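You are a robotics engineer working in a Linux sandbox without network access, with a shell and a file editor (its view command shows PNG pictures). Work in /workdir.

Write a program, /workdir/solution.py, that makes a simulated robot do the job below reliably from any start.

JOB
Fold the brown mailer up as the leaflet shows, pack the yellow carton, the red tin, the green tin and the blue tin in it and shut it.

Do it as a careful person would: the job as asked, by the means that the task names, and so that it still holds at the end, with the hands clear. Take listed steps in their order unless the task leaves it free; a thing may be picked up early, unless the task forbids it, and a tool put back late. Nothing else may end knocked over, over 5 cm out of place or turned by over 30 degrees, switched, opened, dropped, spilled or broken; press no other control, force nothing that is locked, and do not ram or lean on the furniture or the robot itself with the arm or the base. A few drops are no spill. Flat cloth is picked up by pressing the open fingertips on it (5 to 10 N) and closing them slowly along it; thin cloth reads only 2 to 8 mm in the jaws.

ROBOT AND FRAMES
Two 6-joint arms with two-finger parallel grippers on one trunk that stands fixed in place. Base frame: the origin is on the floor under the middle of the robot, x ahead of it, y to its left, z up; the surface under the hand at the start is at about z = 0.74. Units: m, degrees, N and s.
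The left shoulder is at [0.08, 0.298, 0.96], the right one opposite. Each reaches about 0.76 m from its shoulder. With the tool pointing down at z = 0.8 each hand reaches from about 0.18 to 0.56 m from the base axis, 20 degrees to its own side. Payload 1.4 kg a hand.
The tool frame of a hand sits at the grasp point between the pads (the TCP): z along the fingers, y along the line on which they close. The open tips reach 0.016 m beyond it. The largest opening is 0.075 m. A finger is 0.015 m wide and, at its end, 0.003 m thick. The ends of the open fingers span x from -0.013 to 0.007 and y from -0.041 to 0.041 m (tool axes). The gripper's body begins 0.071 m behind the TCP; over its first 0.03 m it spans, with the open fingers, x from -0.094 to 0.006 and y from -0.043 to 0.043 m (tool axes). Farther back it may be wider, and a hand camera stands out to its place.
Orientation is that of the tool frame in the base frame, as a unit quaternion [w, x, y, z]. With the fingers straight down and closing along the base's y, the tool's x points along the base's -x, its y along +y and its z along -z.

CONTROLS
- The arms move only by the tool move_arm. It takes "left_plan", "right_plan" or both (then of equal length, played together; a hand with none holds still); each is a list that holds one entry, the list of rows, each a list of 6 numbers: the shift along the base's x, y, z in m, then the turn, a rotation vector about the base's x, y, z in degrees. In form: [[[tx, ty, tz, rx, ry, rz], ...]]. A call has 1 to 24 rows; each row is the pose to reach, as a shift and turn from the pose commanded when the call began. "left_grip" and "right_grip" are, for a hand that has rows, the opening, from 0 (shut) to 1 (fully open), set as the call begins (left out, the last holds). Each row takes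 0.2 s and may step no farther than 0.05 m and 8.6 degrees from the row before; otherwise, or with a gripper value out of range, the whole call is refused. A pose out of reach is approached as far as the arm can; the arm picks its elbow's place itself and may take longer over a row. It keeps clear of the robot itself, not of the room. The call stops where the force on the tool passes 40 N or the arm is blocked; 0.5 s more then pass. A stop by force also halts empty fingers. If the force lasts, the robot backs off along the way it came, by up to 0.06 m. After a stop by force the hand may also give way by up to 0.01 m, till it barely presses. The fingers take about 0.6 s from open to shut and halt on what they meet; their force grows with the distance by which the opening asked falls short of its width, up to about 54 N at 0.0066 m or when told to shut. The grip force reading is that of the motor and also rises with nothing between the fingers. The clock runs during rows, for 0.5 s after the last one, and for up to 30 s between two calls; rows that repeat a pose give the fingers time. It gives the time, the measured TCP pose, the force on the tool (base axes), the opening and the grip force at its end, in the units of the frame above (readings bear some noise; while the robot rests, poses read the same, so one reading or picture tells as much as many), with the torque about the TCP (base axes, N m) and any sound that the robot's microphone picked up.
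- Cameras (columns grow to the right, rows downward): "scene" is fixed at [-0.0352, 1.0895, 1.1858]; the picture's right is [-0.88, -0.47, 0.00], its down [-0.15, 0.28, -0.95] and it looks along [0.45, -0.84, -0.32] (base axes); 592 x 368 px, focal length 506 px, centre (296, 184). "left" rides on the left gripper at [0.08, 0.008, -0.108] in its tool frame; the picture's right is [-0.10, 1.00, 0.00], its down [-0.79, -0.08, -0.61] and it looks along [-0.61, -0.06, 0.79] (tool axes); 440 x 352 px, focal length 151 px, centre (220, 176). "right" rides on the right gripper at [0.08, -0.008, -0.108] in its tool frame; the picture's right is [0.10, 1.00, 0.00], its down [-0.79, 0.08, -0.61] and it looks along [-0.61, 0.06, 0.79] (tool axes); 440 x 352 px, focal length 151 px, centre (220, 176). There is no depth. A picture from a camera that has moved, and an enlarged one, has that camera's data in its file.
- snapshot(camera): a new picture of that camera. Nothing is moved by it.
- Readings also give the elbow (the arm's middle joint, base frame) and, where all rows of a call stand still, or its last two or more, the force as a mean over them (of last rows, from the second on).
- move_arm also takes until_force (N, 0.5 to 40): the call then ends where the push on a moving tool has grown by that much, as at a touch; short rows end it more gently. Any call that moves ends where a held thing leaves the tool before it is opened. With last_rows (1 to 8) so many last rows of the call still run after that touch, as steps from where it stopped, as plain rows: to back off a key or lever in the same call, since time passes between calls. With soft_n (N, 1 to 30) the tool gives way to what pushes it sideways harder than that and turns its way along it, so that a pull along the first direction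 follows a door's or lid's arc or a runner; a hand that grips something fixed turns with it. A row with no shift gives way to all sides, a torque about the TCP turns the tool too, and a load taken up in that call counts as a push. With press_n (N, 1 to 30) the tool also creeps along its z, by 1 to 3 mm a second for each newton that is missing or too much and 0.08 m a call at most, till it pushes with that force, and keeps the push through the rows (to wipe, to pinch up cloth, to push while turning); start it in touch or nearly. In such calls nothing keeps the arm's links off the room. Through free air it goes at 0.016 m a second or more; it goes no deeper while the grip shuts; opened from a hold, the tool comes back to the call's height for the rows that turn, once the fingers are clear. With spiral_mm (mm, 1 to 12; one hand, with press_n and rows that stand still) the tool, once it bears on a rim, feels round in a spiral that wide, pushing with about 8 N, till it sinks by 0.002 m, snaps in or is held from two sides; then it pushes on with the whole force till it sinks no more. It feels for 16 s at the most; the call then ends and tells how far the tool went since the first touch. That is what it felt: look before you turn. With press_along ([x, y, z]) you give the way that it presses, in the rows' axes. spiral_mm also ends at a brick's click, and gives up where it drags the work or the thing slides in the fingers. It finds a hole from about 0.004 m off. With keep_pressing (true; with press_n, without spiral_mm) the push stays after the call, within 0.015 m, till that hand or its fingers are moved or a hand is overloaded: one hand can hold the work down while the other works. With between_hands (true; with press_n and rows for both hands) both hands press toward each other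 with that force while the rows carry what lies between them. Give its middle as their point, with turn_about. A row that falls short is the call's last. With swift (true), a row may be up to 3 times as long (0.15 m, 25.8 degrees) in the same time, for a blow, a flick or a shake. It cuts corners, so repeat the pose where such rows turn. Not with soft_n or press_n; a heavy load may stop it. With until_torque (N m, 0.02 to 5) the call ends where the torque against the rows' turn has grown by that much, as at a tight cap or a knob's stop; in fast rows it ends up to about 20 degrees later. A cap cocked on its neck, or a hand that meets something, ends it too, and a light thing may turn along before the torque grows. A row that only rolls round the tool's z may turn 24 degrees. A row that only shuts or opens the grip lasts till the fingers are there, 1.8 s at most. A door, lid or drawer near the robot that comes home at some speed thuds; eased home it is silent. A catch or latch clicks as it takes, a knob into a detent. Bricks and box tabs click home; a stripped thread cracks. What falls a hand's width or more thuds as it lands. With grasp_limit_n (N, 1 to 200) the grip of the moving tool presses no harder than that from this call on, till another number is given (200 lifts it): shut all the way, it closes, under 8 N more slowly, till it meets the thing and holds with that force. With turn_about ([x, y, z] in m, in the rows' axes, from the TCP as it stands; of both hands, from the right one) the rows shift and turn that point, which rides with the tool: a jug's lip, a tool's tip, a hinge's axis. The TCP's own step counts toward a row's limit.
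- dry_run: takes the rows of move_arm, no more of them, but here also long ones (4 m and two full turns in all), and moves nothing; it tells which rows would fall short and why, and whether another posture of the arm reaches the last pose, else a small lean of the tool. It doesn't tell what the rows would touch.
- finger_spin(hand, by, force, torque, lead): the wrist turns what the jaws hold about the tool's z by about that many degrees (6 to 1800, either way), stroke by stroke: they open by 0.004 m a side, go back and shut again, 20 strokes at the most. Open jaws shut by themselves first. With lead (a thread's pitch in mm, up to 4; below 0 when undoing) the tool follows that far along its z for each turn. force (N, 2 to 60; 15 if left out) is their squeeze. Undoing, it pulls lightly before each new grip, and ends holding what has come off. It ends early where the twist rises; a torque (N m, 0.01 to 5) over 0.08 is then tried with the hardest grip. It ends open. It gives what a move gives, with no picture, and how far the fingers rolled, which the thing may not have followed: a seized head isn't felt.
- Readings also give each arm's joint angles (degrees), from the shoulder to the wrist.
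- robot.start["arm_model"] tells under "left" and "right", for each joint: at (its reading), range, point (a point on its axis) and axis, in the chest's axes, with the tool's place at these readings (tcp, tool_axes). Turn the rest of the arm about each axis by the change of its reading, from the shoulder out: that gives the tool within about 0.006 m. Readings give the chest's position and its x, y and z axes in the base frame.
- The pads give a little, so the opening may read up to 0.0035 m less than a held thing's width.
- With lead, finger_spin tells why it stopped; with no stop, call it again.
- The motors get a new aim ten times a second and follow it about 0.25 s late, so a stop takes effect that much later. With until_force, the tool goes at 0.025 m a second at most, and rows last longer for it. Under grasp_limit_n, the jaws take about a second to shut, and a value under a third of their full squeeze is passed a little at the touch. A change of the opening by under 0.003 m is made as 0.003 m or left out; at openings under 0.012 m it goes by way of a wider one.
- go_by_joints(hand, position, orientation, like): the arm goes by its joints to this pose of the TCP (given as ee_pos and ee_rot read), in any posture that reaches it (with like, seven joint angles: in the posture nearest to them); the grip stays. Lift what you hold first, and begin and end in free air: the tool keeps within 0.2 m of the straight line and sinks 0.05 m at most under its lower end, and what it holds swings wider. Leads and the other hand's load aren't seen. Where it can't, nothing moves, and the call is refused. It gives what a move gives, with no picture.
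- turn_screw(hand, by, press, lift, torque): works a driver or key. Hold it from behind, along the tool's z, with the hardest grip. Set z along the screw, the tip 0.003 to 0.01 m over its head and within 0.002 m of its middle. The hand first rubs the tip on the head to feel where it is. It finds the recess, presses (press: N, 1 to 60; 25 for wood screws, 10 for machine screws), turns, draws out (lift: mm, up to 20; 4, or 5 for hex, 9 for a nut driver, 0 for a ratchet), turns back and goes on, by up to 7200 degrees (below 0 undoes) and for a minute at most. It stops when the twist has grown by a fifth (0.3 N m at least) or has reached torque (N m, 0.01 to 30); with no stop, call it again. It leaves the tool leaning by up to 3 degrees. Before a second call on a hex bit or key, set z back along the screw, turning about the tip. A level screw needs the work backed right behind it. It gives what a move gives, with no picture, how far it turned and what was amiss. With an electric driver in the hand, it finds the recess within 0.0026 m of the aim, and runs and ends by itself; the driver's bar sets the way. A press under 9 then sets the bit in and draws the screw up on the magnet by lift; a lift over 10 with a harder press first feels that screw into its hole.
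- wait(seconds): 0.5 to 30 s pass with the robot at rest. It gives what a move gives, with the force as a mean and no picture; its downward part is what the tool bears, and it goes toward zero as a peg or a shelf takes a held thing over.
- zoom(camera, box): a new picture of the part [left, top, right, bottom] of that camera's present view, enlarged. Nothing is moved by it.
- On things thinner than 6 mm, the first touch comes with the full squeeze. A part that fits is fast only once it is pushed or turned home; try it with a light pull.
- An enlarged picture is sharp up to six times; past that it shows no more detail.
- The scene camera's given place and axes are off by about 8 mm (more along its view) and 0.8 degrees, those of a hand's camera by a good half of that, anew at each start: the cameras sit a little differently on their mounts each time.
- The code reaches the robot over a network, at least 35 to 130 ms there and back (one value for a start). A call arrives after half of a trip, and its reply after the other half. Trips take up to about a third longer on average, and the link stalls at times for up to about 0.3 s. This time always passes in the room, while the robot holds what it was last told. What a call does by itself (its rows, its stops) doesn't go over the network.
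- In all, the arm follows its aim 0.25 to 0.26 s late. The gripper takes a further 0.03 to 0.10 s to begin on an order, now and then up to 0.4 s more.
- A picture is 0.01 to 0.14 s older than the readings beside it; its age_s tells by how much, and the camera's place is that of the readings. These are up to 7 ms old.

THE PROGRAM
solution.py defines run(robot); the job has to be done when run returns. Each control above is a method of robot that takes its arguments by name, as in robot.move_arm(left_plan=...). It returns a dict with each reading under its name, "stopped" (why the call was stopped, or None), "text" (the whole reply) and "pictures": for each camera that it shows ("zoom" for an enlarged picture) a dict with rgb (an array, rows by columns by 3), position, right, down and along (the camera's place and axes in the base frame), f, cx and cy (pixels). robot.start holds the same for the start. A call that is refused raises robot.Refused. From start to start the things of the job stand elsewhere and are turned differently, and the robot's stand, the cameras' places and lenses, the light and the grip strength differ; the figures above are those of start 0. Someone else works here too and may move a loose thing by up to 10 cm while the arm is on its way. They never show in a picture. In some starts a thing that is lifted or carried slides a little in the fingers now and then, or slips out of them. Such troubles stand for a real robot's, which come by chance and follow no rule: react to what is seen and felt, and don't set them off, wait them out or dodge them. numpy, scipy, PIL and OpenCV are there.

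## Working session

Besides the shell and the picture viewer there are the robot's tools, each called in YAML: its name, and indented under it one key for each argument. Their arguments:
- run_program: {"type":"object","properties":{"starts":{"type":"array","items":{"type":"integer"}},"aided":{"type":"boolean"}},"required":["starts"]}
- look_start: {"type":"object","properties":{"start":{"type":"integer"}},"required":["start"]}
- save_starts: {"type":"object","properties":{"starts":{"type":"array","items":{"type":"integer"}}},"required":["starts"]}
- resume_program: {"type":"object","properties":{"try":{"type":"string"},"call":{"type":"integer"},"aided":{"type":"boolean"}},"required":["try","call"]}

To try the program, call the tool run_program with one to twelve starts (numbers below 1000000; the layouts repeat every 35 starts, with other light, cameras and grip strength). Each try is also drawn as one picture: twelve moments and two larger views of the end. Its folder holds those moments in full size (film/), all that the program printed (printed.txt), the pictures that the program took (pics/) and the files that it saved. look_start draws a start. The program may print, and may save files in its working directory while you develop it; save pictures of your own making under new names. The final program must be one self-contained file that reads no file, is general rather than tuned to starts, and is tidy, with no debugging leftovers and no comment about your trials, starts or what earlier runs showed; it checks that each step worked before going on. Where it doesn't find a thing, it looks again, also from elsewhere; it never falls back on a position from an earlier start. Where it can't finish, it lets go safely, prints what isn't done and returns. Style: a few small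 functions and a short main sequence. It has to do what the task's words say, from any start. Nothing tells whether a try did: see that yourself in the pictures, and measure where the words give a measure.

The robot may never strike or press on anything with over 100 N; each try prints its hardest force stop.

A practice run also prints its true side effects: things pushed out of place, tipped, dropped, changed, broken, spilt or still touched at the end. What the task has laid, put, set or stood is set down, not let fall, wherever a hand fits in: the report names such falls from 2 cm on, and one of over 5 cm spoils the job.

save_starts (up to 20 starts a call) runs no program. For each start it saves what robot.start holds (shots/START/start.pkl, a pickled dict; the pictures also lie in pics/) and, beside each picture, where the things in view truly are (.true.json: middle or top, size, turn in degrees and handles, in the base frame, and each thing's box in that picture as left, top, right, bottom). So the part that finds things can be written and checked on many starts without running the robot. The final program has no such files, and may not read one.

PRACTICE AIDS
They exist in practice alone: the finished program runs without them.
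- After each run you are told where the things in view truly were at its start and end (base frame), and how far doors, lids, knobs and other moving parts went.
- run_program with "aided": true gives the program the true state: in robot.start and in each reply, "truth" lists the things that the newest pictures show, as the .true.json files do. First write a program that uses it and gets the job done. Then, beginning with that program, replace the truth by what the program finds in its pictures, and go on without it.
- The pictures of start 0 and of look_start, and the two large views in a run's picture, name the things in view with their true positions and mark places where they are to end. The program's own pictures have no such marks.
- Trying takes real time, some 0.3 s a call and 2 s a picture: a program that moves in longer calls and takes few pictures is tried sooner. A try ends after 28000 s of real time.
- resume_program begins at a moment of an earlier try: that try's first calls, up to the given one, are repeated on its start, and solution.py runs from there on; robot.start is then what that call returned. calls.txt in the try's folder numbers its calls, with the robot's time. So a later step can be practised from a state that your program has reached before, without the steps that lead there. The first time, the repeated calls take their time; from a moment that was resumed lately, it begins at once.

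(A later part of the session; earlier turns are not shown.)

```bash
cd /workdir && cat src/75_goods.py src/60_calibrate.py
```

```text
# ---------------------------------------------------------------- moving the goods

PAD = np.array([-0.001, 0, 0.008])
LOOKOUTS = np.array([(0.4, 0.33, 0), (0.36, 0.55, 0), (0.55, 0.25, 0), (0.3, 0.1, 0)]) + TABLE * Z
PACKED = {'yellow carton': (0.002, -0.056), 'red tin': (-0.022, 0.052), 'green tin': (0.029, 0.031), 'blue tin': (-0.013, -0.005)}


def ring(middle, radius):
    return middle + radius * np.c_[COMPASS, np.zeros(len(COMPASS))]


def locate(cell, names, first=None):
    """Find items in a hand's picture; failing that, look from other places."""
    arms, missing = sorted(cell.arms.values(), key=lambda arm: arm is not first), list(names)
    for arm, lookout in [(arm, None) for arm in arms] + [(arm, at) for at in LOOKOUTS for arm in arms]:
        if lookout is not None:
            cell.park(cell.other(arm))
            cell.look_at(arm, ring(lookout * [1, arm.side, 1], 0.2), lookout * [0.7, arm.side, 1] + 0.36 * Z)
        view = cell.view(arm)
        missing = [name for name in missing if not cell.spot(arm, view, name)]
        if not missing:
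            return
    raise Failed(f'the {missing[0]} is nowhere to be seen')


def grasp_ways(cell, arm, item, hold, places, gap, rolls, start=None):
    """The best way down to the item at one of these places (pairs of cost and pose), however it may be turned there."""
    spins, ways = pose(R=[rot(Z, spin) for spin in range(0, 360, 15 if item.round else 180)]), []
    for roll, (cost, place) in itertools.product(rolls, places):
        tools = place @ spins @ turn_about(-np.sign(roll) * item.size[1] / 2 * Y, X, roll) @ hold
        swings = np.abs(arm.joints_for(tools) - arm.joints_for(tools if start is None else start)).max(1)
        ways += [(cost + abs(roll) / 4 + max(swing - 60, 0) / 60, [moved(tool, rise * Z) for rise in (0.075, 0.04, 0)])
                 for tool, swing in zip(tools, swings)]
    return rank(cell, arm, ways, [cell.mailer] * 3, gap, ignored=flat_panels([cell.mailer]))


def plan_move(cell, name, targets):
    """The strokes that take an item and that put it at one of the targets; both None where there is no way."""
    item, plans = cell.items.pop(name), []
    for pitch, cost in {0: 0, -12: 0.2, -24: 0.5, -33: 1, -42: 1.5, 12: 1, 24: 2}.items():
        R = rot(Y, pitch) @ DOWN
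        hold = pose((0.014 + abs(pitch) / 18000) * Z - R @ PAD, R)
        for arm in cell.arms.values():
            if not plans or max(plan[0] for plan in plans) < 23.5 - cost:
                plans += [(take.score + put.score - cost, take, put)
                          for take in grasp_ways(cell, arm, item, hold, [(0, item.place)], item.size[1] + 0.02, (0, -10, 10))
                          for put in grasp_ways(cell, arm, item, hold, targets, item.size[1] + 0.006, (0, -7, 7, -14, 14), take.tools[0])]
    cell.items[name] = item
    return max(plans, key=lambda plan: plan[0], default=[None] * 3)[1:]


def nudge_ways(cell, name):
    """Ways to slide an item toward the middle of a hand's reach, with the shut fingertips on its top."""
    item, strokes = cell.items.pop(name), []
    foot, shifts = item.place[:3, 3], ring(0, 0.06)[::2]
    room = [other.distance(foot + shifts) for other in cell.items.values()] + [cell.mailer.clearance(foot + shifts), cell.room_at(foot + shifts)]
    for arm in cell.arms.values():
        costs = 100 * np.linalg.norm((foot + shifts - [0.38, 0.3 * arm.side, TABLE]) * [1, 0.5, 1], axis=1) + 200 * np.maximum(0.045 - np.min(room, 0), 0)
        ways = []
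        for i, pitch, heading, cost in choices(dict(enumerate(costs)), near(-12, 12, 4, 0.3), near(0, 20, 3, 0)):
            tool = touch(rot(Z, heading) @ rot(Y, pitch) @ DOWN, foot + item.size * Z, Z)
            ways.append((cost, [moved(tool, shift) for shift in (0.035 * Z, 0 * Z, shifts[i], shifts[i] + 0.035 * Z)]))
        strokes += rank(cell, arm, ways, [cell.mailer] * 4)
    cell.items[name] = item
    return strokes


def nudge(cell, name):
    """Slide an item that no grasp reaches a little nearer."""
    stroke, planned = max(nudge_ways(cell, name), key=lambda way: way.score, default=None), cell.items[name].place
    if stroke is None:
        raise Failed(f'the {name} is out of reach')
    cell.park(cell.other(stroke.arm))
    cell.travel(stroke.arm, stroke.tools[0], 0)
    locate(cell, [name], stroke.arm)
    if within(planned, cell.items[name].place, 0.008, 181) and within(stroke.arm.tool, stroke.tools[0], 0.02, 10):
        cell.follow(stroke.arm, [moved(stroke.tools[1], 0.008 * Z)], rest=1)
        cell.settle(stroke.arm)
        stroke.arm.push = -5 * Z
        cell.follow(stroke.arm, stroke.tools[1:2], pace=0.004, rest=1)
        cell.follow(stroke.arm, stroke.tools[2:3], pace=0.005, rest=1)
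        let_go(cell, stroke.arm, 0.04 * Z)
        locate(cell, [name], stroke.arm)


def lower(cell, arm, tool):
    """Come straight down to a pose. Tells whether the hand got there."""
    try:
        cell.follow(arm, [moved(tool, 0.026 * Z)], pace=0.012, rest=1)
        cell.settle(arm)
        if not cell.follow(arm, [moved(tool, 0.006 * Z)], pace=0.006, rest=1) or distance(arm.tool, arm.aim)[0] > 0.007:
            return False
        cell.make_up(arm, most=0.5)
        return cell.follow(arm, [tool], pace=0.004, rest=1)
    except Failed:
        return False


def take_item(cell, name, targets):
    """Grasp an item where it now lies and lift it. Returns the stroke that puts it down, or None if that failed."""
    take, put = plan_move(cell, name, targets)
    if take is None:
        return nudge(cell, name)
    arm, planned = take.arm, cell.items[name]
    cell.park(cell.other(arm))
    cell.travel(arm, take.tools[0], planned.size[1] + 0.022)
    cell.follow(arm, take.tools[1:2], pace=0.012, rest=1)
    locate(cell, [name], arm)
    item = cell.items[name]
    turn = 0 if item.round else (offset(planned.place, item.place)[5] + 90) % 180 - 90
    if distance(planned.place, item.place)[0] > 0.012 or abs(turn) > 10 or not within(arm.tool, take.tools[1], 0.02, 10):
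        return None
    tool = pose(item.place[:3, 3], rot(Z, turn)) @ moved(take.tools[2], -planned.place[:3, 3])
    cell.follow(arm, [moved(tool, 0.04 * Z)])
    if lower(cell, arm, tool):
        cell.follow(arm, [tool], grip=0, rest=5, grasp_limit_n=20)
        if holds(arm, item):
            del cell.items[name]
            arm.load = np.array([[*apply(inv(tool) @ item.place, item.size * [x, 0, 0.5]), 0.022] for x in (-0.25, 0.25)])
            cell.follow(arm, [moved(tool, 0.06 * Z)], pace=0.012)
            return put
    release(cell, arm, item)
    return None


def holds(arm, item):
    return abs(arm.gap - item.size[1] + 0.001) < 0.004


def release(cell, arm, item):
    cell.follow(arm, [arm.aim], grip=item.size[1] + 0.007, rest=3, grasp_limit_n=200)
    arm.load = np.zeros((0, 4))
    cell.follow(arm, [moved(arm.aim, 0.075 * Z)], pace=0.012)


def back_off(cell):
    """Set down what a hand holds, and take the hands back from whatever they are at."""
    for arm in cell.arms.values():
        if len(arm.load):
            lower(cell, arm, moved(arm.tool, (TABLE + 0.008 - arm.tip[2]) * Z))
            arm.load = np.zeros((0, 4))
        if cell.gaps(arm, arm.q[None])[0] < 0.02:
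            withdraw(cell, arm)


def move_item(cell, name, targets, arrived):
    """Bring an item to one of the targets, till it is seen at a point that counts as arrived."""
    for _ in range(8):
        item = cell.items[name]
        try:
            put = take_item(cell, name, targets)
            if put is None:
                continue
            cell.travel(put.arm, put.tools[0])
            if holds(put.arm, item):
                lower(cell, put.arm, moved(put.tools[2], -0.001 * Z))
            release(cell, put.arm, item)
            cell.look_at(put.arm, ring(apply(put.tools[2], PAD), 0.036), put.tools[2][:3, 3] + [-0.04, 0, 0.22])
            locate(cell, [name], put.arm)
        except Failed:
            back_off(cell)
            locate(cell, [name])
        if arrived(cell.items[name].place[:3, 3]):
            return
    raise Failed(f'the {name} could not be put in its place')


def clear_away(cell, shapes):
    """Set aside the goods that the mailer would meet as it goes through these shapes. Tells whether there were any."""
    def in_the_way(points, margin):
        room = np.array([shape.clearance(points) for shape in shapes])
        return (room.min(0) < np.minimum(room[0] - 0.004, margin - 0.02)) | (room[-1] < margin)

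    names = [name for name, item in cell.items.items() if in_the_way(item.place[:3, 3], 0.08)]
    for name in names:
        spots = np.array([(x, y, TABLE) for x in np.arange(0.26, 0.52, 0.04) for y in np.arange(-0.64, 0.62, 0.04)])
        room = [cell.items[other].distance(spots) for other in cell.items.keys() - {name}] + [shapes[0].clearance(spots), cell.room_at(spots)]
        spots = spots[cell.borne(spots, 0.05) & (np.min(room, 0) > 0.07) & ~in_the_way(spots, 0.1) & (np.abs(spots[:, 1] + 0.08) > 0.41)]
        costs = 10 * np.linalg.norm(spots - cell.items[name].place[:3, 3], axis=1) + 10 * np.abs(spots[:, 0] - 0.36)
        move_item(cell, name, [(costs[i] - costs.min(), on_table(*spots[i, :2], yaw)) for i in np.argsort(costs)[:4]
                               for yaw in ((0,) if cell.items[name].round else (0, 45, 90, 135))], lambda point: not in_the_way(point, 0.08))
    return bool(names)


def inside(mailer, point):
    return PANELS['base'].beyond(apply(inv(mailer.place), point)) < -0.015


def spots_inside(cell, name):
    """Free places for an item in the box, as near as may be to the one that leaves room for the others."""
    steps = np.arange(-40, 41) * 0.003
    shifts = np.array(sorted(itertools.product(steps, steps, [CARD]), key=np.linalg.norm))
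    spots = shifts + [*PACKED[name], 0]
    room = [other.distance(apply(cell.mailer.place, spots)) for other in cell.items.values() if other.name != name]
    spots = spots[(np.min(room, 0) > 0.028) & (np.abs(spots) < [0.031, 0.063, 1]).all(1)]
    return [(0.3 * i, cell.mailer.place @ pose(spot)) for i, spot in enumerate(spots[:60:15])]


def not_packed(cell):
    """The goods that neither hand sees in the box."""
    missing, middle = list(GOODS), cell.mailer.place[:3, 3]
    for arm in sorted(cell.arms.values(), key=lambda arm: np.linalg.norm(arm.tip - middle)):
        if missing:
            cell.park(cell.other(arm))
            cell.look_at(arm, ring(middle, 0.06), middle + [-0.03, 0.03 * arm.side, 0.25])
            view = cell.view(arm)
            found = {name: find_item(view, name) for name in missing}
            missing = [name for name, (item, miss) in found.items() if miss > 0.025 or not inside(cell.mailer, item.place[:3, 3])]
    return missing


# ---------------------------------------------------------------- learning where the hands truly are

FINGERTIP = np.array([0.005, 0.0394, 0.0155])
ERROR_SIZES = np.array([2, 2, 2, 3, 3, 3, 8, 8, 8, 1, 1, 1, 8, 8, 8, 0.5, 0.5, 0.5])


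def calibration_postures(cell, arm, count):
    """Postures, as unlike each other as may be, from which the hand's camera sees much of the flat blank."""
    draw = cell.random.uniform
    tools = np.array([cell.mailer.place @ pose([draw(-0.08, 0.15), draw(-0.08, 0.18) * arm.side, draw(0.1, 0.19)],
                                               rot(Y, draw(-30, 25)) @ rot(X, draw(-45, 15) * arm.side)
                                               @ rot(Z, draw(-100, 100)) @ DOWN) for _ in range(1500)])
    joints = arm.joints_for(tools)
    local = inv(tools @ arm.eye) @ cell.mailer.place @ np.c_[EDGE_POINT[~EDGE_CREASE], np.ones((~EDGE_CREASE).sum())].T
    seen = ((np.abs(local[:, 0]) < 1.3 * local[:, 2]) & (local[:, 1] > -local[:, 2]) & (local[:, 1] < 0)).mean(1)
    joints = joints[(joint_room(joints) > 8) & (joints[:, 2] > 40) & (seen > 0.4)][:200]
    joints = joints[cell.gaps(arm, joints) > 0.05]
    chosen = [joints[np.linalg.norm(joints - arm.q, axis=1).argmin()]]
    while len(chosen) < count:
        chosen.append(joints[np.linalg.norm((joints[:, None] - chosen) * [2, 1, 1, 1, 1.5, 0.6], axis=2).min(1).argmax()])
    ordered = [chosen.pop(0)]
    while chosen:
        ordered.append(chosen.pop(int(np.abs(np.array(chosen) - ordered[-1]).max(1).argmin())))
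    return ordered


def fit_arms(cell, sightings):
    """Fit both arms' errors and the blank's place to sightings (arm, joints, camera pose on the blank)."""
    arms, guess = list(cell.arms.values()), cell.mailer.place

    def place(x):
        return shifted(guess, np.r_[x[:2] / 1000, 0, 0, 0, x[2]])

    def misses(x):
        errors = dict(zip(arms, x[3:].reshape(2, -1)))
        rows = [offset(arm.tool_at(q, errors[arm]), place(x) @ camera @ inv(arm.eye)) * np.repeat([1000, 7], 3)
                for arm, q, camera in sightings]
        return np.r_[np.ravel(rows), x[:3] / 30, x[3:] / np.tile(ERROR_SIZES, 2)]

    fit = least_squares(misses, np.r_[0, 0, 0, arms[0].errors, arms[1].errors], loss='soft_l1', f_scale=2, max_nfev=12)
    for arm, errors in zip(arms, fit.x[3:].reshape(2, -1)):
        arm.errors = errors
    cell.mailer = Mailer(place(fit.x))


def fingertip_in(view, expected):
    """The pixel of the grey fingertip that points up against the brown card near the expected pixel."""
    brown = view.rgb[..., 0] - view.rgb[..., 2]
    finger = (np.abs(view.warmth) < 0.1) & (view.rgb.mean(2) < 150)
    _, labels = cv2.connectedComponents(cv2.morphologyEx(finger.astype(np.uint8), cv2.MORPH_OPEN, np.ones((3, 3))))
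    bottom = labels[-2][labels[-2] > 0]
    if not len(bottom):
        return None
    rows, columns = np.nonzero(labels == np.bincount(bottom).argmax())
    top, middle = rows.min(), int(columns[rows <= rows.min() + 4].mean())
    if np.hypot(middle - expected[0], top - expected[1]) > 100 or top < 12 or not 20 < middle < brown.shape[1] - 20:
        return None
    patch = brown[top - 10:top + 12, middle - 16:middle + 17]
    card, grey = np.median(patch[:5]), np.median(patch[-5:, 14:19])
    if card < grey + 35:
        return None
    cover = np.clip((card - patch) / (card - grey) * 1.6 - 0.3, 0, 1)
    depth = cover.sum(0).max()
    end = cover[len(cover) - int(depth):][:6].sum(0)
    return np.array([middle - 16 + end @ np.arange(len(end)) / end.sum(), top + 11.2 - depth])


def find_fingertips(cell, arm):
    """Correct the camera's place on the hand by where it sees the open fingertips against the card."""
    tips, found = FINGERTIP * [[1, 1, 1], [1, -1, 1]], []
    for tip in tips:
        local = apply(inv(arm.mount), tip)
        u, v = 151 * local[:2] / local[2] + [220, 176]
        view = cell.view(arm, [u - 40, v - 32, u + 40, v + 32])
        view.camera = arm.mount
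        pixel = fingertip_in(view, view.project(tip))
        if pixel is None:
            return False
        found.append(unit(view.rays(pixel)))
    aside = [np.eye(3) - np.outer(ray, ray) for ray in found]
    arm.eye = pose(np.linalg.solve(sum(aside), sum(a @ tip for a, tip in zip(aside, tips))), arm.mount[:3, :3])
    return True


def tips_over_card(cell, arm):
    for tip in FINGERTIP * [[1, 1, 1], [1, -1, 1]]:
        around = apply(arm.tool, tip + 0.012 * np.array([X, -X, Y, -Y]))
        if np.isinf(cell.mailer.hits(arm.camera[:3, 3], around).min(1)).any():
            return False
    return True


def learn_arms(cell):
    """Look at the flat blank from many postures, and so learn the errors of both arms."""
    sightings = []
    for arm in cell.arms.values():
        tips_found = False
        for count, q in enumerate(calibration_postures(cell, arm, 9) + calibration_postures(cell, arm, 9)):
            if count >= 9 and tips_found:
                break
            cell.travel(arm, arm.tool_at(q), FULL_GAP)
            view = cell.view(arm, doubt=(15, 4))
            rough = find_blank([view], angle(*cell.mailer.place[[1, 0], 0]) + np.arange(-10, 11, 2))[0]
            if fit_mailer([view], rough, slide=(0.01, 0.01)).agree > 100:
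                sightings.append((arm, arm.q, inv(rough.place) @ view.camera))
                fit_arms(cell, sightings)
            if not tips_found and tips_over_card(cell, arm):
                tips_found = find_fingertips(cell, arm)
        cell.park(arm)
        if not tips_found or sum(sighting[0] is arm for sighting in sightings) < 5:
            return False
    return True


def survey(cell, views):
    cell.mailer, share = find_blank(views)
    if share < 0.3:
        raise Failed('the flat mailer is nowhere to be seen')
    cell.leaflet, cell.table = find_leaflet(cell.scene), find_table(cell.scene, cell.mailer.place[0, 3])


def calibrate(cell):
    """Find the blank, and learn from it the errors of the arms and of the scene camera, provided it lay still."""
    survey(cell, [cell.scene] + [View(cell.robot.start['pictures'][name]) for name in SIDE])
    for arm in cell.arms.values():
        cell.park(arm)
    for _ in range(3):
        cell.scene = View(cell.robot.snapshot(camera='scene')['pictures']['scene'], doubt=(8, 0.8))
        learnt = learn_arms(cell)
        fit_mailer([cell.scene], cell.mailer, slide=(0.01, 0.01), reaches=(25, 25, 16, 8, 8, 6, 4, 3, 3))
        views = [cell.scene_view()]
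        if learnt and within(fit_mailer(views, match_silhouette(views, cell.mailer, {})).place, cell.mailer.place, 0.006, 2):
            cell.leaflet, cell.table = find_leaflet(cell.scene), find_table(cell.scene, cell.mailer.place[0, 3])
            return
        cell.mailer = find_blank([cell.view(arm) for arm in cell.arms.values()])[0]
    raise Failed('the hands could not be found in their own pictures')
```

```bash
cd /workdir && cat src/30_vision.py; cat dev/harness.py dev/lib.py dev/ang.py dev/show.py dev/feas.py dev/mk.sh dev/full.py dev/ed.py
```

```text
# ---------------------------------------------------------------- seeing the mailer

def stated_pose(picture):
    R = Rotation.from_matrix(np.array([picture['right'], picture['down'], picture['along']]).T).as_matrix()
    return pose(picture['position'], R)


class View:
    """A picture, the best guess of its camera's pose, and the doubt of that guess (mm, degrees)."""

    def __init__(self, picture, camera=None, doubt=(15, 4)):
        self.guess = self.camera = stated_pose(picture) if camera is None else camera
        self.doubt = np.repeat(doubt, 3)
        self.f, self.centre = picture['f'], np.array([picture['cx'], picture['cy']]) - 0.5
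        self.rgb = cv2.GaussianBlur(picture['rgb'].astype(np.float32), (0, 0), 0.7)
        red, _, blue = np.moveaxis(self.rgb, -1, 0)
        self.warmth = (red - blue) / (red + blue + 10)
        self.tone = red - 0.5 * blue
        tins = cv2.dilate((colour_mask(self, 'blue') | colour_mask(self, 'green')).astype(np.uint8), np.ones((5, 5)))
        self.card = (self.warmth > 0.14).astype(np.float32) - ((self.warmth < -0.06) & (tins == 0))

    def project(self, points):
        local = apply(inv(self.camera), points)
        return self.f * local[..., :2] / np.maximum(local[..., 2:], 1e-3) + self.centre

    def rays(self, pixels):
        flat = (np.asarray(pixels, float) - self.centre) / self.f
        return np.concatenate([flat, np.ones_like(flat[..., :1])], -1) @ self.camera[:3, :3].T

    def on_level(self, pixels, height):
        rays = self.rays(pixels)
        return self.camera[:3, 3] + rays * (height - self.camera[2, 3]) / np.minimum(rays[..., 2:], -1e-3)

    def box_round(self, point, width):
        """The part of the picture that shows this width (m) round a point."""
        size = np.array(self.card.shape[::-1])
        half = size / 2 * np.clip(self.f * width / max(apply(inv(self.camera), point)[2], 0.01) / size[0], 0.12, 1)
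        centre = np.clip(self.project(point), half, size - half)
        return [int(edge) for edge in (*centre - half, *centre + half)]

    @staticmethod
    def sample(image, pixels, outside=np.nan):
        return map_coordinates(image, [pixels[..., 1], pixels[..., 0]], order=1, cval=outside)


def outline_in(view, mailer):
    """The mailer's edge points that stand against the background in this view, with their normals in the picture."""
    frames, eye, points = np.array(list(mailer.frames.values()))[EDGE_PANEL], view.camera[:3, 3], mailer.rim()
    out, face = (frames[:, :3, :3] @ EDGE_NORMAL[..., None])[..., 0], frames[:, :3, 2]
    across = unit(np.cross(np.cross(out, face), points - eye))
    across *= np.sign(dot(across, out))[:, None]
    points = points + CARD / 2 * np.where(EDGE_CREASE[:, None], across, face * np.sign(dot(face, eye - points))[:, None])
    pixels = view.project(points)
    good = (apply(inv(view.camera), points)[:, 2] > 0.03) & np.isfinite(view.sample(view.tone, pixels))
    good[good] = np.isinf(mailer.hits(eye, (points + 0.002 * across)[good]).min(1))
    good[good] = np.isfinite(mailer.hits(eye, (points - 0.004 * across)[good]).min(1))
    along = unit(view.project(points + 0.001 * np.cross(out, face)) - pixels)
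    normals = along[:, ::-1] * [1, -1]
    normals *= np.sign(dot(normals, view.project(points + 0.001 * across) - pixels))[:, None]
    return points[good], normals[good], EDGE_PANEL[good]


def edge_misses(view, points, normals, reach):
    """How far along its normal the edge of the card lies from each point (pixels; not a number where none shows)."""
    steps = np.linspace(-reach, reach, 61)
    line = view.project(points)[:, None] + steps[:, None] * normals[:, None]

    def read(image, shift):
        return view.sample(image, line + shift * normals[:, None])

    card_ends = (read(view.warmth, -3) > 0.1) & (read(view.warmth, 4) < -0.06)
    drop = np.nan_to_num(np.where(card_ends, read(view.tone, -1) - read(view.tone, 1), 0))
    best = (drop * (1 - 0.3 * (steps / reach) ** 2)).argmax(1)
    return np.where((drop.max(1) > 10) & (best > 0) & (best < 60), steps[best], np.nan)


def edge_rows(view, mailer, reach):
    """Misses of the outline, and how they change with the mailer's place, its creases and the camera's pose."""
    points, normals, panels = outline_in(view, mailer)
    misses = edge_misses(view, points, normals, reach)
    points, normals, panels, misses = (a[np.isfinite(misses)] for a in (points, normals, panels, misses))
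    local = apply(inv(view.camera), points)
    pull = np.c_[normals, -dot(normals, local[:, :2]) / local[:, 2]] * view.f / local[:, 2:] @ view.camera[:3, :3].T

    def turning(centre, axis):
        return np.radians(dot(pull, np.cross(axis, points - centre)))

    columns = [pull[:, 0] / 1000, pull[:, 1] / 1000, turning(mailer.place[:3, 3], Z)]
    columns += [turning(mailer.point(name, 0, 0), mailer.way(name, PANELS[name].axis)) * CARRIES[panels, i]
                for i, name in enumerate(HINGES)]
    camera = np.c_[-pull / 1000, np.array([-turning(view.camera[:3, 3], axis) for axis in (X, Y, Z)]).T]
    return misses, np.array(columns).T, camera


def fit_mailer(views, guess, loose=None, slide=(5, 2), reaches=(16, 16, 10, 10, 6, 4, 3, 3)):
    """Fit the mailer and the cameras to the edges in the views.

    loose gives the doubt of crease angles (degrees), slide that of the place (mm, degrees).
    Returns the mailer, with the doubt that is left and the number of edge points that agree.
    """
    doubt = np.r_[slide[0], slide[0], slide[1], [(loose or {}).get(name, 0.01) for name in HINGES],
                  np.ravel([view.doubt for view in views])]
    own, x, mailer = 3 + len(HINGES), np.zeros(len(doubt)), guess
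    for reach in reaches:
        firmness, push, agree = np.diag(doubt ** -2.0), -x / doubt ** 2, 0
        for i, view in enumerate(views):
            misses, shape, camera = edge_rows(view, mailer, reach)
            rows = np.zeros((len(misses), len(x)))
            rows[:, :own], rows[:, own + 6 * i:own + 6 * i + 6] = shape, camera
            scatter, step = max(reach / 4, 0.6), np.zeros(len(x))
            for _ in range(4):
                weights = 0.3 / (scatter ** 2 + (misses - rows @ step) ** 2)
                step = np.linalg.solve(np.diag(doubt ** -2.0) + rows.T * weights @ rows, rows.T @ (weights * misses))
            firmness, push = firmness + rows.T * weights @ rows, push + rows.T @ (weights * misses)
            agree += (np.abs(misses) < 1).sum()
        x += np.linalg.solve(firmness, push)
        mailer = Mailer(shifted(guess.place, np.r_[x[:2] / 1000, 0, 0, 0, x[2]]),
                        {name: guess.angles[name] + change for name, change in zip(HINGES, x[3:])})
        for view, change in zip(views, x[own:].reshape(-1, 6)):
            view.camera = shifted(view.guess, np.r_[change[:3] / 1000, change[3:]])
    left = np.sqrt(np.diag(np.linalg.inv(firmness)))
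    mailer.doubt, mailer.agree = dict(zip(['x', 'y', 'yaw'] + HINGES, left)), agree
    return mailer


def silhouette(view, mailer):
    mask, back = np.zeros(view.card.shape, np.uint8), inv(view.camera)
    for name, panel in PANELS.items():
        corners = apply(back @ mailer.frames[name], panel.outline)
        if corners[:, 2].min() < 0.02:
            corners = [p for a, b in zip(corners, np.roll(corners, -1, 0))
                       for p in [a] * int(a[2] > 0.02) + [a + (b - a) * (0.02 - a[2]) / (b[2] - a[2] + 1e-12)] * int((a[2] > 0.02) != (b[2] > 0.02))]
        if len(corners):
            corners = np.array(corners)
            cv2.fillConvexPoly(mask, np.int32(16 * (view.f * corners[:, :2] / corners[:, 2:] + view.centre)), 1, shift=4)
    return mask


def table_share(views, mailer):
    """How much of what the mailer should hide is seen to be table."""
    seen = np.concatenate([view.card[silhouette(view, mailer) > 0] for view in views])
    return ((seen < 0).sum() + 100) / (np.count_nonzero(seen) + 100)


def match_silhouette(views, guess, spans):
    """Slide the mailer, and turn some creases within their spans, till its silhouettes best cover the card."""
    pixel_areas = [(1000 * np.linalg.norm(view.camera[:3, 3] - guess.place[:3, 3]) / view.f) ** 2 for view in views]

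    def score(shape):
        masks = [silhouette(view, shape) for view in views]
        covered = [cv2.mean(view.card, mask)[0] * cv2.countNonZero(mask) for view, mask in zip(views, masks)]
        return np.dot(covered, pixel_areas) - 3 * sum(abs(shape.angles[name] - guess.angles[name]) for name in spans)

    mailer, ways = guess, np.array([sign * np.eye(6)[i] * size for i, size in ((0, 1), (1, 1), (5, 300)) for sign in (1, -1)])
    for steps in ((0.032, 0.016, 0.008, 0.004), (0.008, 0.004)):
        for step in steps:
            last = None
            while mailer is not last:
                last, mailer = mailer, max([mailer] + [mailer.at(shifted(mailer.place, way * step)) for way in ways], key=score)
        for name, (low, high) in spans.items():
            mailer = max([mailer] + [mailer.folded({name: a}) for a in np.arange(low, high, 4)], key=score)
    return mailer


CELL = 0.005
GRID = np.stack(np.meshgrid(np.arange(-0.3, 1.3, CELL), np.arange(-0.9, 1.0, CELL), TABLE, indexing='ij'), -1)[:, :, 0]


def around(reach):
    span = np.arange(-reach, reach + 1) * CELL
    return np.stack(np.meshgrid(span, span, 0, indexing='ij'), -1)[:, :, 0]


def match_shape(evidence, shape, yaws):
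    """The place on the table at which a shape best matches a map of it, and the share that matches."""
    half, found = len(shape) // 2, (-np.inf,)
    for yaw in yaws:
        turned = cv2.warpAffine(shape.astype(np.float32), cv2.getRotationMatrix2D((half, half), float(yaw), 1), shape.shape)
        _, score, _, (j, i) = cv2.minMaxLoc(cv2.matchTemplate(evidence.astype(np.float32), turned, cv2.TM_CCORR))
        found = max(found, (score, *GRID[i + half, j + half, :2], yaw))
    return on_table(*found[1:]), found[0] / np.abs(shape).sum()


def find_blank(views, yaws=np.arange(-180, 180, 4)):
    """Rough place of the flat blank: the best match of its shape with brown on blue in the views."""
    warmths = [view.sample(view.warmth, view.project(GRID), 0) for view in views]
    beyond = np.min([panel.beyond(around(68)) for panel in PANELS.values()], 0)
    place, share = match_shape(sum((warmth > 0.14) * 1.0 - (warmth < -0.1) for warmth in warmths),
                               np.where(beyond < 0.001, 1, np.where(beyond < 0.04, -1, 0)), yaws)
    return Mailer(place), share


# ---------------------------------------------------------------- seeing the leaflet and the goods

LEAFLET_WIDTH, LEAFLET_HEIGHT, LEAFLET_LEAN = 0.425, 0.27, 0.13
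GOODS = {'yellow carton': (0.075, 0.04, 0.022), 'red tin': (0.048, 0.048, 0.02),
         'green tin': (0.048, 0.048, 0.02), 'blue tin': (0.048, 0.048, 0.02)}
COMPASS = np.array([(cosd(a), sind(a)) for a in range(0, 360, 15)])


def find_table(view, inside):
    """How near to the robot and how far from it the blue table is seen to reach."""
    blue = (view.sample(view.warmth, view.project(GRID), 0) < -0.06).sum(1) > 12
    ends = GRID[~blue, 0, 0]
    return ends[ends < inside].max(initial=0), ends[ends > inside].min(initial=1)


def find_leaflet(view):
    """The pose of the leaflet's lower right corner, from where its white foot meets the blue table."""
    pixels = view.project(GRID)
    warmth, light = view.sample(view.warmth, pixels, np.nan), view.sample(view.rgb[..., 0], pixels, 0)
    table = (warmth < -0.07) & (light > 20)
    paper = (np.abs(warmth - 0.03) < 0.1) & (light > 1.5 * np.median(light[table]))
    x, y, _ = np.moveaxis(around(60), -1, 0)
    strip = (np.abs(x) < 0.018) & (np.abs(y) < LEAFLET_WIDTH / 2 + 0.05)
    shape = strip * np.where((x > 0) & (np.abs(y) < LEAFLET_WIDTH / 2), 1.0, -1.0) * np.where(y < -0.16, 3, 1)
    place, _ = match_shape((paper * 1.0 - table) * (GRID[..., 0] < 0.8) * (GRID[..., 1] > 0), shape, np.arange(-50, 51, 2))
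    return place @ pose(-LEAFLET_WIDTH / 2 * Y)


class Item:
    """One of the goods, with the pose of the middle of its foot."""

    def __init__(self, name, place):
        self.name, self.place, self.size, self.round = name, place, np.array(GOODS[name]), 'tin' in name

    def coloured(self):
        """Corners of the coloured part: all of the carton, or the lid of a tin."""
        rim = COMPASS if self.round else [(1, 1), (1, -1), (-1, -1), (-1, 1)]
        return np.array([(x / 2, y / 2, z) for x, y in rim for z in (0.6 * self.round, 0.97)]) * self.size

    def distance(self, points):
        local = apply(inv(self.place), points)
        beyond = np.abs(local - self.size * Z / 2) - self.size / 2
        if self.round:
            beyond[..., 0] = beyond[..., 1] = (np.hypot(local[..., 0], local[..., 1]) - self.size[0] / 2) / 2 ** 0.5
        return np.linalg.norm(np.maximum(beyond, 0), axis=-1)


def colour_mask(view, name):
    red, green, blue = np.moveaxis(np.log(view.rgb + 8), -1, 0)
    red, blue = red - green, blue - green
    return {'yellow': (blue < -0.62) & (red < 0.35), 'red': (red > 0.48) & (blue > -0.35),
            'green': (red < -0.33) & (blue < -0.05), 'blue': (blue > 0.35) & (red < -0.1)}[name.split()[0]]


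def find_item(view, name, height=TABLE):
    """The item that best fits a patch of its colour in the view, and how well (m); None where there is no such patch."""
    mask = colour_mask(view, name)
    count, labels = cv2.connectedComponents(cv2.dilate(mask.astype(np.uint8), np.ones((9, 9))))
    sizes = np.bincount(labels[mask], minlength=count)
    corners, fits = Item(name, np.eye(4)).coloured(), []
    for label in [label for label in np.argsort(-sizes)[:2] if sizes[label] >= 12]:
        pixels = np.argwhere(mask & (labels == label))[:, ::-1]
        extent, start = (pixels @ COMPASS.T).max(0) + 0.4, view.on_level(pixels.mean(0), height + 0.015)
        scale, ray = apply(inv(view.camera), start)[2] / view.f, view.camera[:3, 3] - start

        def place(x):
            return pose([start[0] + x[0] / 1000, start[1] + x[1] / 1000, height], rot(Z, x[2]))

        def misses(x):
            return np.r_[((view.project(apply(place(x), corners)) @ COMPASS.T).max(0) - extent) * scale * 1000, x[2] * 1e-4]

        for yaw in (0,) if 'tin' in name else (0, 45, 90, 135):
            fit = least_squares(misses, [0, 0, yaw], loss='soft_l1', f_scale=1.5, max_nfev=20)
            fits.append((np.abs(fit.fun).mean() / 1000 + 0.003 * ray @ ray / ray[2], Item(name, place(fit.x))))
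    return min(fits, key=lambda fit: fit[0])[::-1] if fits else (None, np.inf)


import pickle, time, traceback, os, sys
np.set_printoptions(precision=1, suppress=True, linewidth=200)
LOG = []
T0 = time.time()
say, NOTES, BRIEF = print, open('notes.txt', 'w'), []
def print(*a, flush=True):
    line = ' '.join(map(str, a)); NOTES.write(line + '\n'); NOTES.flush()
    if '!!!' in line or line.startswith(('Stopped', 'Traceback', '   STOP', 'The ')): BRIEF.append(line.strip()[:(1500 if 'Trace' in line else 90)])
< truncated 12 characters > {'front wall': 'front', 'back wall': 'back', 'lid': 'lid'}
for _s in SIDE:
    TRUE_NAMES.update({_s + ' front ear': _s + ' front ear', _s + ' back ear': _s + ' back ear', _s + ' lid wing': _s + ' wing',
                       _s + ' outer wall': _s + ' outer', _s + ' wall top': _s + ' top', _s + ' inner wall': _s + ' inner'})
def short(n): return ''.join(w[0] for w in n.split()).upper() if ' ' in n else n
def true_angles(truth):
    return {TRUE_NAMES.get(t['name'][13:], 'tuck'): t['now'] for t in truth or [] if 'now' in t}
def xyyaw(T): return np.array([T[0, 3] * 1000, T[1, 3] * 1000, angle(T[1, 0], T[0, 0])])
def fmt(a, least=1.5): return ' '.join(f'{short(k)}={v:.0f}' for k, v in a.items() if abs(v) > least)
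def true_place(truth):
    m = [t for t in truth or [] if t['name'] == 'brown mailer']
    return (np.array([m[0]['centre'][0] * 1000, m[0]['centre'][1] * 1000, (m[0]['yaw'] + 270) % 360 - 180, m[0]['centre'][2] * 1000, m[0]['tilt']])) if m else None
def callers(n=3, skip=2):
    f = sys._getframe(skip); names = []
    while f and len(names) < n:
        if f.f_code.co_name not in ('follow', 'follow_both', 'play', 'call') and not f.f_code.co_name.startswith(('<', '_')): names.append(f.f_code.co_name)
        f = f.f_back
    return '<'.join(names)
class Spy:
    def __init__(self, robot):
        self._r, self.start, self.Refused, self.n, self.cell, self.truth, self.waited = robot, robot.start, robot.Refused, 0, None, None, 0
    def __getattr__(self, name):
        def call(**kw):
            t = time.time(); r = getattr(self._r, name)(**kw); self.n += 1; self.waited += time.time() - t
            if r.get('pictures'): self.truth = r.get('truth')
            c = self.cell
            for line in r['text'].split('\n'):
                if any(w in line for w in ('click', 'thud', 'crack', 'sound', 'heard')): print('   SOUND', self.n, line, callers())
                if 'out of reach' in line and not r['stopped']: print('   REACH', self.n, line[:170], callers())
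            if r['stopped']: print('   STOP', self.n, r['stopped'][:130], callers())
            e = dict(n=self.n, name=name, kw=kw, r={k: v for k, v in r.items() if k not in ('pictures', 'text')})
            if c is not None and r.get('pictures') and c.mailer is not None:
                e['pic'] = [{k: v for k, v in p.items() if k != 'rgb'} for p in r['pictures'].values()][0]
                e['cams'] = {h: a.camera for h, a in c.arms.items()} | {'scene': c.scene.camera}
                e['mailer'] = (c.mailer.place, dict(c.mailer.angles)); e['q'] = {h: a.q for h, a in c.arms.items()}
            LOG.append(e)
            return r
        return call
def state_of(cell):
    scene = {k: v for k, v in cell.scene.__dict__.items() if k not in ('rgb', 'warmth', 'tone')}; scene['card'] = scene['card'].astype(np.int8)
    return dict(arms={h: dict(a.__dict__) for h, a in cell.arms.items()}, n=cell.robot.n, mailer=(cell.mailer.place, cell.mailer.angles),
                scene=scene, items={k: dict(v.__dict__) for k, v in cell.items.items()},
                rest={k: v for k, v in cell.__dict__.items() if k not in ('robot', 'arms', 'scene', 'mailer', 'items')})
def mark(cell, name):
    pickle.dump(state_of(cell), open(f'state_{cell.robot.n}.pkl', 'wb')); print(f'== {cell.robot.n} {name}  (real {time.time() - T0:.0f}, waited {cell.robot.waited:.0f})', flush=True)
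def restore(spy, path):
    s = pickle.load(open(path, 'rb')); cell = Cell.__new__(Cell); cell.__dict__.update(s['rest']); cell.robot = spy; spy.n = s['n']
    def make(cls, d):
        o = cls.__new__(cls); o.__dict__.update(d); return o
    cell.arms = {h: make(Arm, d) for h, d in s['arms'].items()}; cell.scene = make(View, s['scene']); cell.mailer = Mailer(*s['mailer'])
    cell.items = {k: make(Item, d) for k, d in s['items'].items()}; spy.cell = cell
    return cell
def recent_truth(k=3):
    t = {}
    for e in LOG[-k:]:
        if 'pic' in e: t.update({x['name']: x for x in e['r'].get('truth') or []})
    return list(t.values())
def peek(cell, tag, p=None, width=0.42):
    s = cell.scene; p = cell.mailer.place[:3, 3] + [0, 0, 0.05] if p is None else p
    u, v = s.project(p); w = s.f * width / apply(inv(s.camera), p)[2] / 2; h = w * 368 / 592
    u = np.clip(u, w, 592 - w); v = np.clip(v, h, 368 - h)
    cell.robot.zoom(camera='scene', box=[int(u - w), int(v - h), int(u + w), int(v + h)]); t = cell.robot.truth
    print(f'   [{cell.robot.n}] {tag}: {true_place(t)} {fmt(true_angles(t))}')
def wrap(owner, name):
    def deco(f):
        old = getattr(owner, name) if owner else globals()[name]
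        def _new(*a, **k): return f(old, *a, **k)
        setattr(owner, name, _new) if owner else globals().__setitem__(name, _new)
    return deco
@wrap(Cell, 'play')
def _(old, self, postures, grip=None, **o):
    try:
        return old(self, postures, grip, **o)
    finally:
        with open('trace.txt', 'a') as t:
            for a in postures:
                tip = apply(inv(self.mailer.place), a.tip) * 1000
                t.write(f'{self.robot.n} {a.name[0]} n{len(postures[a])} tip{tip} miss{offset(a.aim, a.tool)[:3] * 1000} F{a.force} gap {a.gap * 1000:.1f} lead{a.lead} {callers()}\n')
@wrap(Cell, '__init__')
def _(old, self, robot):
    old(self, robot); robot.cell = self
SHARE = [0]
@wrap(None, 'table_share')
def _(old, views, m):
    SHARE[0] = old(views, m)
    if SHARE[0] > 0.06: print(f'   poor fit {SHARE[0]:.3f}', xyyaw(m.place), fmt(m.angles))
    return SHARE[0]
@wrap(Cell, 'look')
def _(old, self, changes=()):
    was = {k: i.place for k, i in self.items.items()}
    v = old(self, changes)
    for k, i in self.items.items():
        if i.place is not was[k]: print('   item seen elsewhere', k, xyyaw(was[k]), xyyaw(i.place))
    pass; M = self.mailer; t = recent_truth(); ta = true_angles(t); tp = true_place(t)
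    ang = ' '.join(f'{short(k)}={a:.0f}' + (f'({ta[k]:.0f})' if k in ta else '') for k, a in M.angles.items()
                   if (k in (changes or {}) or k in ta and abs(a - ta[k]) > 3.5 or not ta and changes and k in self.loose))
    print(f'   [{self.robot.n}] {callers(2)} {xyyaw(M.place)} err {None if tp is None else xyyaw(M.place) - tp[:3]} n{getattr(M, "agree", 0)} s{SHARE[0]:.3f} {ang}')
    return v
@wrap(Fold, 'do')
def _(old, self, cell, s, h):
    mark(cell, f'{self.what} {s.arm.name} {s.score:.0f}' + (f'/{h.score:.0f}' if h else ''))
    ok = old(self, cell, s, h)
    if not ok: print('   !!! NOT DONE', self.what, cell.robot.n)
    return ok
@wrap(None, 'withdraw')
def _(old, cell, arm):
    print('   !!! withdraw', arm.name, repr(sys.exc_info()[1])); return old(cell, arm)
@wrap(None, 'bring')
def _(old, cell, goal):
    mark(cell, f'bring {xyyaw(goal)}'); return old(cell, goal)
@wrap(None, 'rehearse')
def _(old, cell, folds, place):
    n = old(cell, folds, place)
    if n < len(folds): print('   rehearsal', xyyaw(place), 'fails at', folds[n].what)
    return n
@wrap(None, 'move_item')
def _(old, cell, name, targets, arrived):
    mark(cell, f'move {name} {xyyaw(cell.items[name].place)} -> {xyyaw(targets[0][1]) if targets else None}'); return old(cell, name, targets, arrived)
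@wrap(None, 'back_off')
def _(old, cell):
    print('   !!! back_off', cell.robot.n, repr(sys.exc_info()[1])); return old(cell)
@wrap(None, 'not_packed')
def _(old, cell):
    m = old(cell); print('   !!! not packed' if m else '   all packed', m); return m
@wrap(None, 'plan_move')
def _(old, cell, name, targets):
    take, put = old(cell, name, targets); print(*((f'   plan {take.arm.name} {take.score:.0f} {put.score:.0f}', take.tools[0][:3, 2], put.tools[0][:3, 2]) if take else ['   !!! no plan'])); return take, put
@wrap(None, 'locate')
def _(old, cell, names, first=None):
    n = cell.robot.n; old(cell, names, first); t = {x['name']: x for x in recent_truth(cell.robot.n - n)}
    print(f'   [{cell.robot.n}] located', *[f'{k} {xyyaw(cell.items[k].place)}' + (f' err {(cell.items[k].place[:2, 3] - t[k]["centre"][:2]) * 1000} z {t[k]["centre"][2]:.3f} tilt {t[k].get("tilt")}' if k in t else '') for k in names])
@wrap(None, 'lower')
def _(old, cell, arm, tool):
    ok = old(cell, arm, tool)
    if not ok: print('   !!! lower failed', cell.robot.n, offset(arm.tool, tool)[:3] * 1000)
    return ok
@wrap(None, 'learn_arms')
def _(old, cell):
    ok = old(cell); print('   learnt', ok, cell.robot.n, xyyaw(cell.mailer.place), *[f'\n     {a.errors} {(a.eye - a.mount)[:3, 3] * 1000}' for a in cell.arms.values()]); return ok
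@wrap(None, 'calibrate')
def _(old, cell):
    old(cell); mark(cell, f'calibrated leaflet {xyyaw(cell.leaflet)} table {np.array(cell.table) * 1000}')
main = run
def run(robot):
    spy = Spy(robot)
    try:
        experiment(spy)
    except Exception:
        print(traceback.format_exc(limit=-6))
    finally:
        print(f'== end {spy.n} real {time.time() - T0:.0f} waited {spy.waited:.0f} cpu {time.process_time():.0f}')
        say(*BRIEF[-8:], f'end {spy.n} real {time.time() - T0:.0f} cpu {time.process_time():.0f}', sep='\n')
        pickle.dump(LOG, open('log.pkl', 'wb'))
import glob,pickle,json,sys,os
for f in sorted(glob.glob('/workdir/src/*.py')): exec(open(f).read())
from PIL import Image
np.set_printoptions(precision=2,suppress=True,linewidth=200)
def rundir(run):
    return sorted(glob.glob('/workdir/runs/*'))[-1] if run=='last' else glob.glob('/workdir/runs/'+run+'*')[0]
def load(run='last'):
    return pickle.load(open(rundir(run)+'/log.pkl','rb'))
def shot(s):
    d=pickle.load(open(f'/workdir/shots/{s}/start.pkl','rb')); T={}
    for c in ('scene','left','right'):
        for t in json.load(open(f'/workdir/shots/{s}/pics/000_{c}.true.json'))['things']: T[t['name']]=t
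    return d,T
def xyyaw(T): return np.array([T[0,3]*1000,T[1,3]*1000,angle(T[1,0],T[0,0])])
def why_not(cell, arm, ways, shapes, gap=0, touched=(), ignored=(), beside=None, count=1, depth=0.03, top=6):
    cost, tools = (np.array(column) for column in zip(*ways)); joints = arm.joints_for(tools); reach = joint_room(joints).min(1)
    keep=np.nonzero(reach>3)[0][:1500]; print(len(ways),'ways',len(keep),'in reach; best reach',reach.max())
    if not len(keep):
        i=reach.argmax(); print(joints[i]); return []
    cats={}
    for step,shape in enumerate(shapes):
        centres, radii = balls = arm.balls(joints[keep, step], np.broadcast_to(gap,len(shapes))[step])
        back = np.r_[np.tile(TIP[2] - FINGER[:, 2], 2), np.ones(len(radii) - 2 * len(FINGER))]
        g={'fixed':cell.fixed_gaps(balls),'table':(centres[..., 2] - TABLE - radii)[:, back > 0.03].min(1) * 2}
        for n in PANELS:
            if n in ignored: continue
            m=back>depth if n in touched else back>-1
            g[n]=(shape.clearance(centres[:,m],[n])-radii[m]).min(1)
        if beside is not None: g['beside']=(ball_gaps(coarse(balls), beside) - 0.014) / 2
        for k,v in g.items(): cats[k,step]=v
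    keys=list(cats); A=np.array([cats[k] for k in keys])*1000
    for j in np.argsort(-A.min(0))[:top]:
        o=np.argsort(A[:,j])[:4]; print(keep[j],'cost',cost[keep[j]],'reach %.0f'%reach[keep[j]],tools[keep[j],0,:3,2],tools[keep[j],0,:3,0],[(keys[i],round(A[i,j],1)) for i in o])
    return []
def state(run,n):
    s=pickle.load(open(f'{rundir(run)}/state_{n}.pkl','rb')); cell=Cell.__new__(Cell); cell.__dict__.update(s['rest'])
    def make(cls,d):
        o=cls.__new__(cls); o.__dict__.update(d); return o
    cell.arms={h:make(Arm,d) for h,d in s['arms'].items()}; cell.scene=make(View,s['scene']); cell.mailer=Mailer(*s['mailer'])
    cell.items={k:make(Item,d) for k,d in s['items'].items()}
    return cell
def fmt(a): return ' '.join(f'{k}={v:.0f}' for k,v in a.items() if abs(v)>1.5)
exec(open('/workdir/dev/lib.py').read())
TRUE_NAMES = {'front wall': 'front', 'back wall': 'back', 'lid': 'lid'}
for _s in SIDE:
    TRUE_NAMES.update({_s + ' front ear': _s + ' front ear', _s + ' back ear': _s + ' back ear', _s + ' lid wing': _s + ' wing',
                       _s + ' outer wall': _s + ' outer', _s + ' wall top': _s + ' top', _s + ' inner wall': _s + ' inner'})
def short(n): return ''.join(w[0] for w in n.split()).upper() if ' ' in n else n
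L=load(sys.argv[1]); a,b=map(int,sys.argv[2:4]); t={}; last=None
for e in L+[None]:
    if e and e['name'] in('snapshot','zoom') and a<=e['n']<=b:
        t.update({short(TRUE_NAMES.get(x['name'][13:],'tuck')):x['now'] for x in e['r'].get('truth') or [] if 'now' in x}); last=e['n']
    elif t:
        print(last,' '.join(f'{k}={v:.0f}' for k,v in sorted(t.items()) if len(sys.argv)<5 or k in sys.argv[4:])); t={}
exec(open('/workdir/dev/t9.py').read().split("if __name__")[0])
sys.path.insert(0,'/workdir/dev')
from sheet import sheet
L,fs=pics_of(sys.argv[1]); a,b=map(int,sys.argv[2:4]); cams=sys.argv[4].split(',') if len(sys.argv)>4 and sys.argv[4]!='all' else None
sel=[(e,f) for e,f in zip(L,fs) if a<=e['n']<=b and (cams is None or e['kw']['camera'] in cams)]
print([(e['n'],os.path.basename(f)) for e,f in sel])
sheet([f for e,f in sel],int(sys.argv[5]) if len(sys.argv)>5 else 3,int(sys.argv[6]) if len(sys.argv)>6 else 520)
exec(open('/workdir/dev/lib.py').read())
import time
class Fake:
    def __init__(s,start): s.start=start
def blank_cell(s=14):
    d,T=shot(s); cell=Cell(Fake(d)); cell.leaflet=on_table(2,2,0); return cell
STAGES={'end':END_WALLS,'side':SIDE_WALLS,'flaps':FLAPS,'lid':LID}
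def angles_before(stage):
    a={}
    for k,folds in STAGES.items():
        if k==stage: return a
        for f in folds: a|=f.leaves|dict.fromkeys(f.locks,90)
        if k=='end': a|={'front':84,'back':84,'lid':0}
def scores(cell,stage,place,only=None):
    cell.mailer=Mailer(place,angles_before(stage)); out=[]; ts=[]
    for i,f in enumerate(STAGES[stage]):
        if only is None or i in only:
            t=time.time(); p=f.plan(cell); ts.append(time.time()-t)
            out.append('   --    ' if p is None else f'{p[1].arm.name[0]}{p[1].score:3.0f}'+(f'/{p[2].score:3.0f} ' if p[2] else '     '))
        cell.mailer=cell.mailer.folded(f.leaves|dict.fromkeys(f.locks,90))
    return ' '.join(out),np.array(ts)
if __name__=='__main__':
    cell=blank_cell()
    for stage,p in (('end',(0.39,-0.06,-36)),('side',(0.39,-0.06,0)),('flaps',(0.37,-0.05,0)),('lid',(0.35,-0.02,-30))):
        print(stage,*scores(cell,stage,on_table(*p)))
#!/bin/bash
cd /workdir; cat src/[1-8]*.py dev/harness.py dev/${1:-e1}.py > solution.py; python3 -m py_compile solution.py
def experiment(spy):
    if int(spy.start['pictures']['scene']['rgb'].sum()) % 3 == 0:
        print('VARIANT press'); SIDE_WALLS[9].hold = Press((0, -0.02, 0.02), (-0.03, -0.06))
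    main(spy)
def edit(p,*pairs):
    p='/workdir/'+p; s=open(p).read()
    for a,b in pairs:
        assert s.count(a)==1,(p,s.count(a),a[:60])
        s=s.replace(a,b)
    open(p,'w').write(s)
def between(p,a,b,new):
    p='/workdir/'+p; s=open(p).read(); i=s.index(a); j=s.index(b,i) if b else len(s)
    open(p,'w').write(s[:i]+new+s[j:])
```

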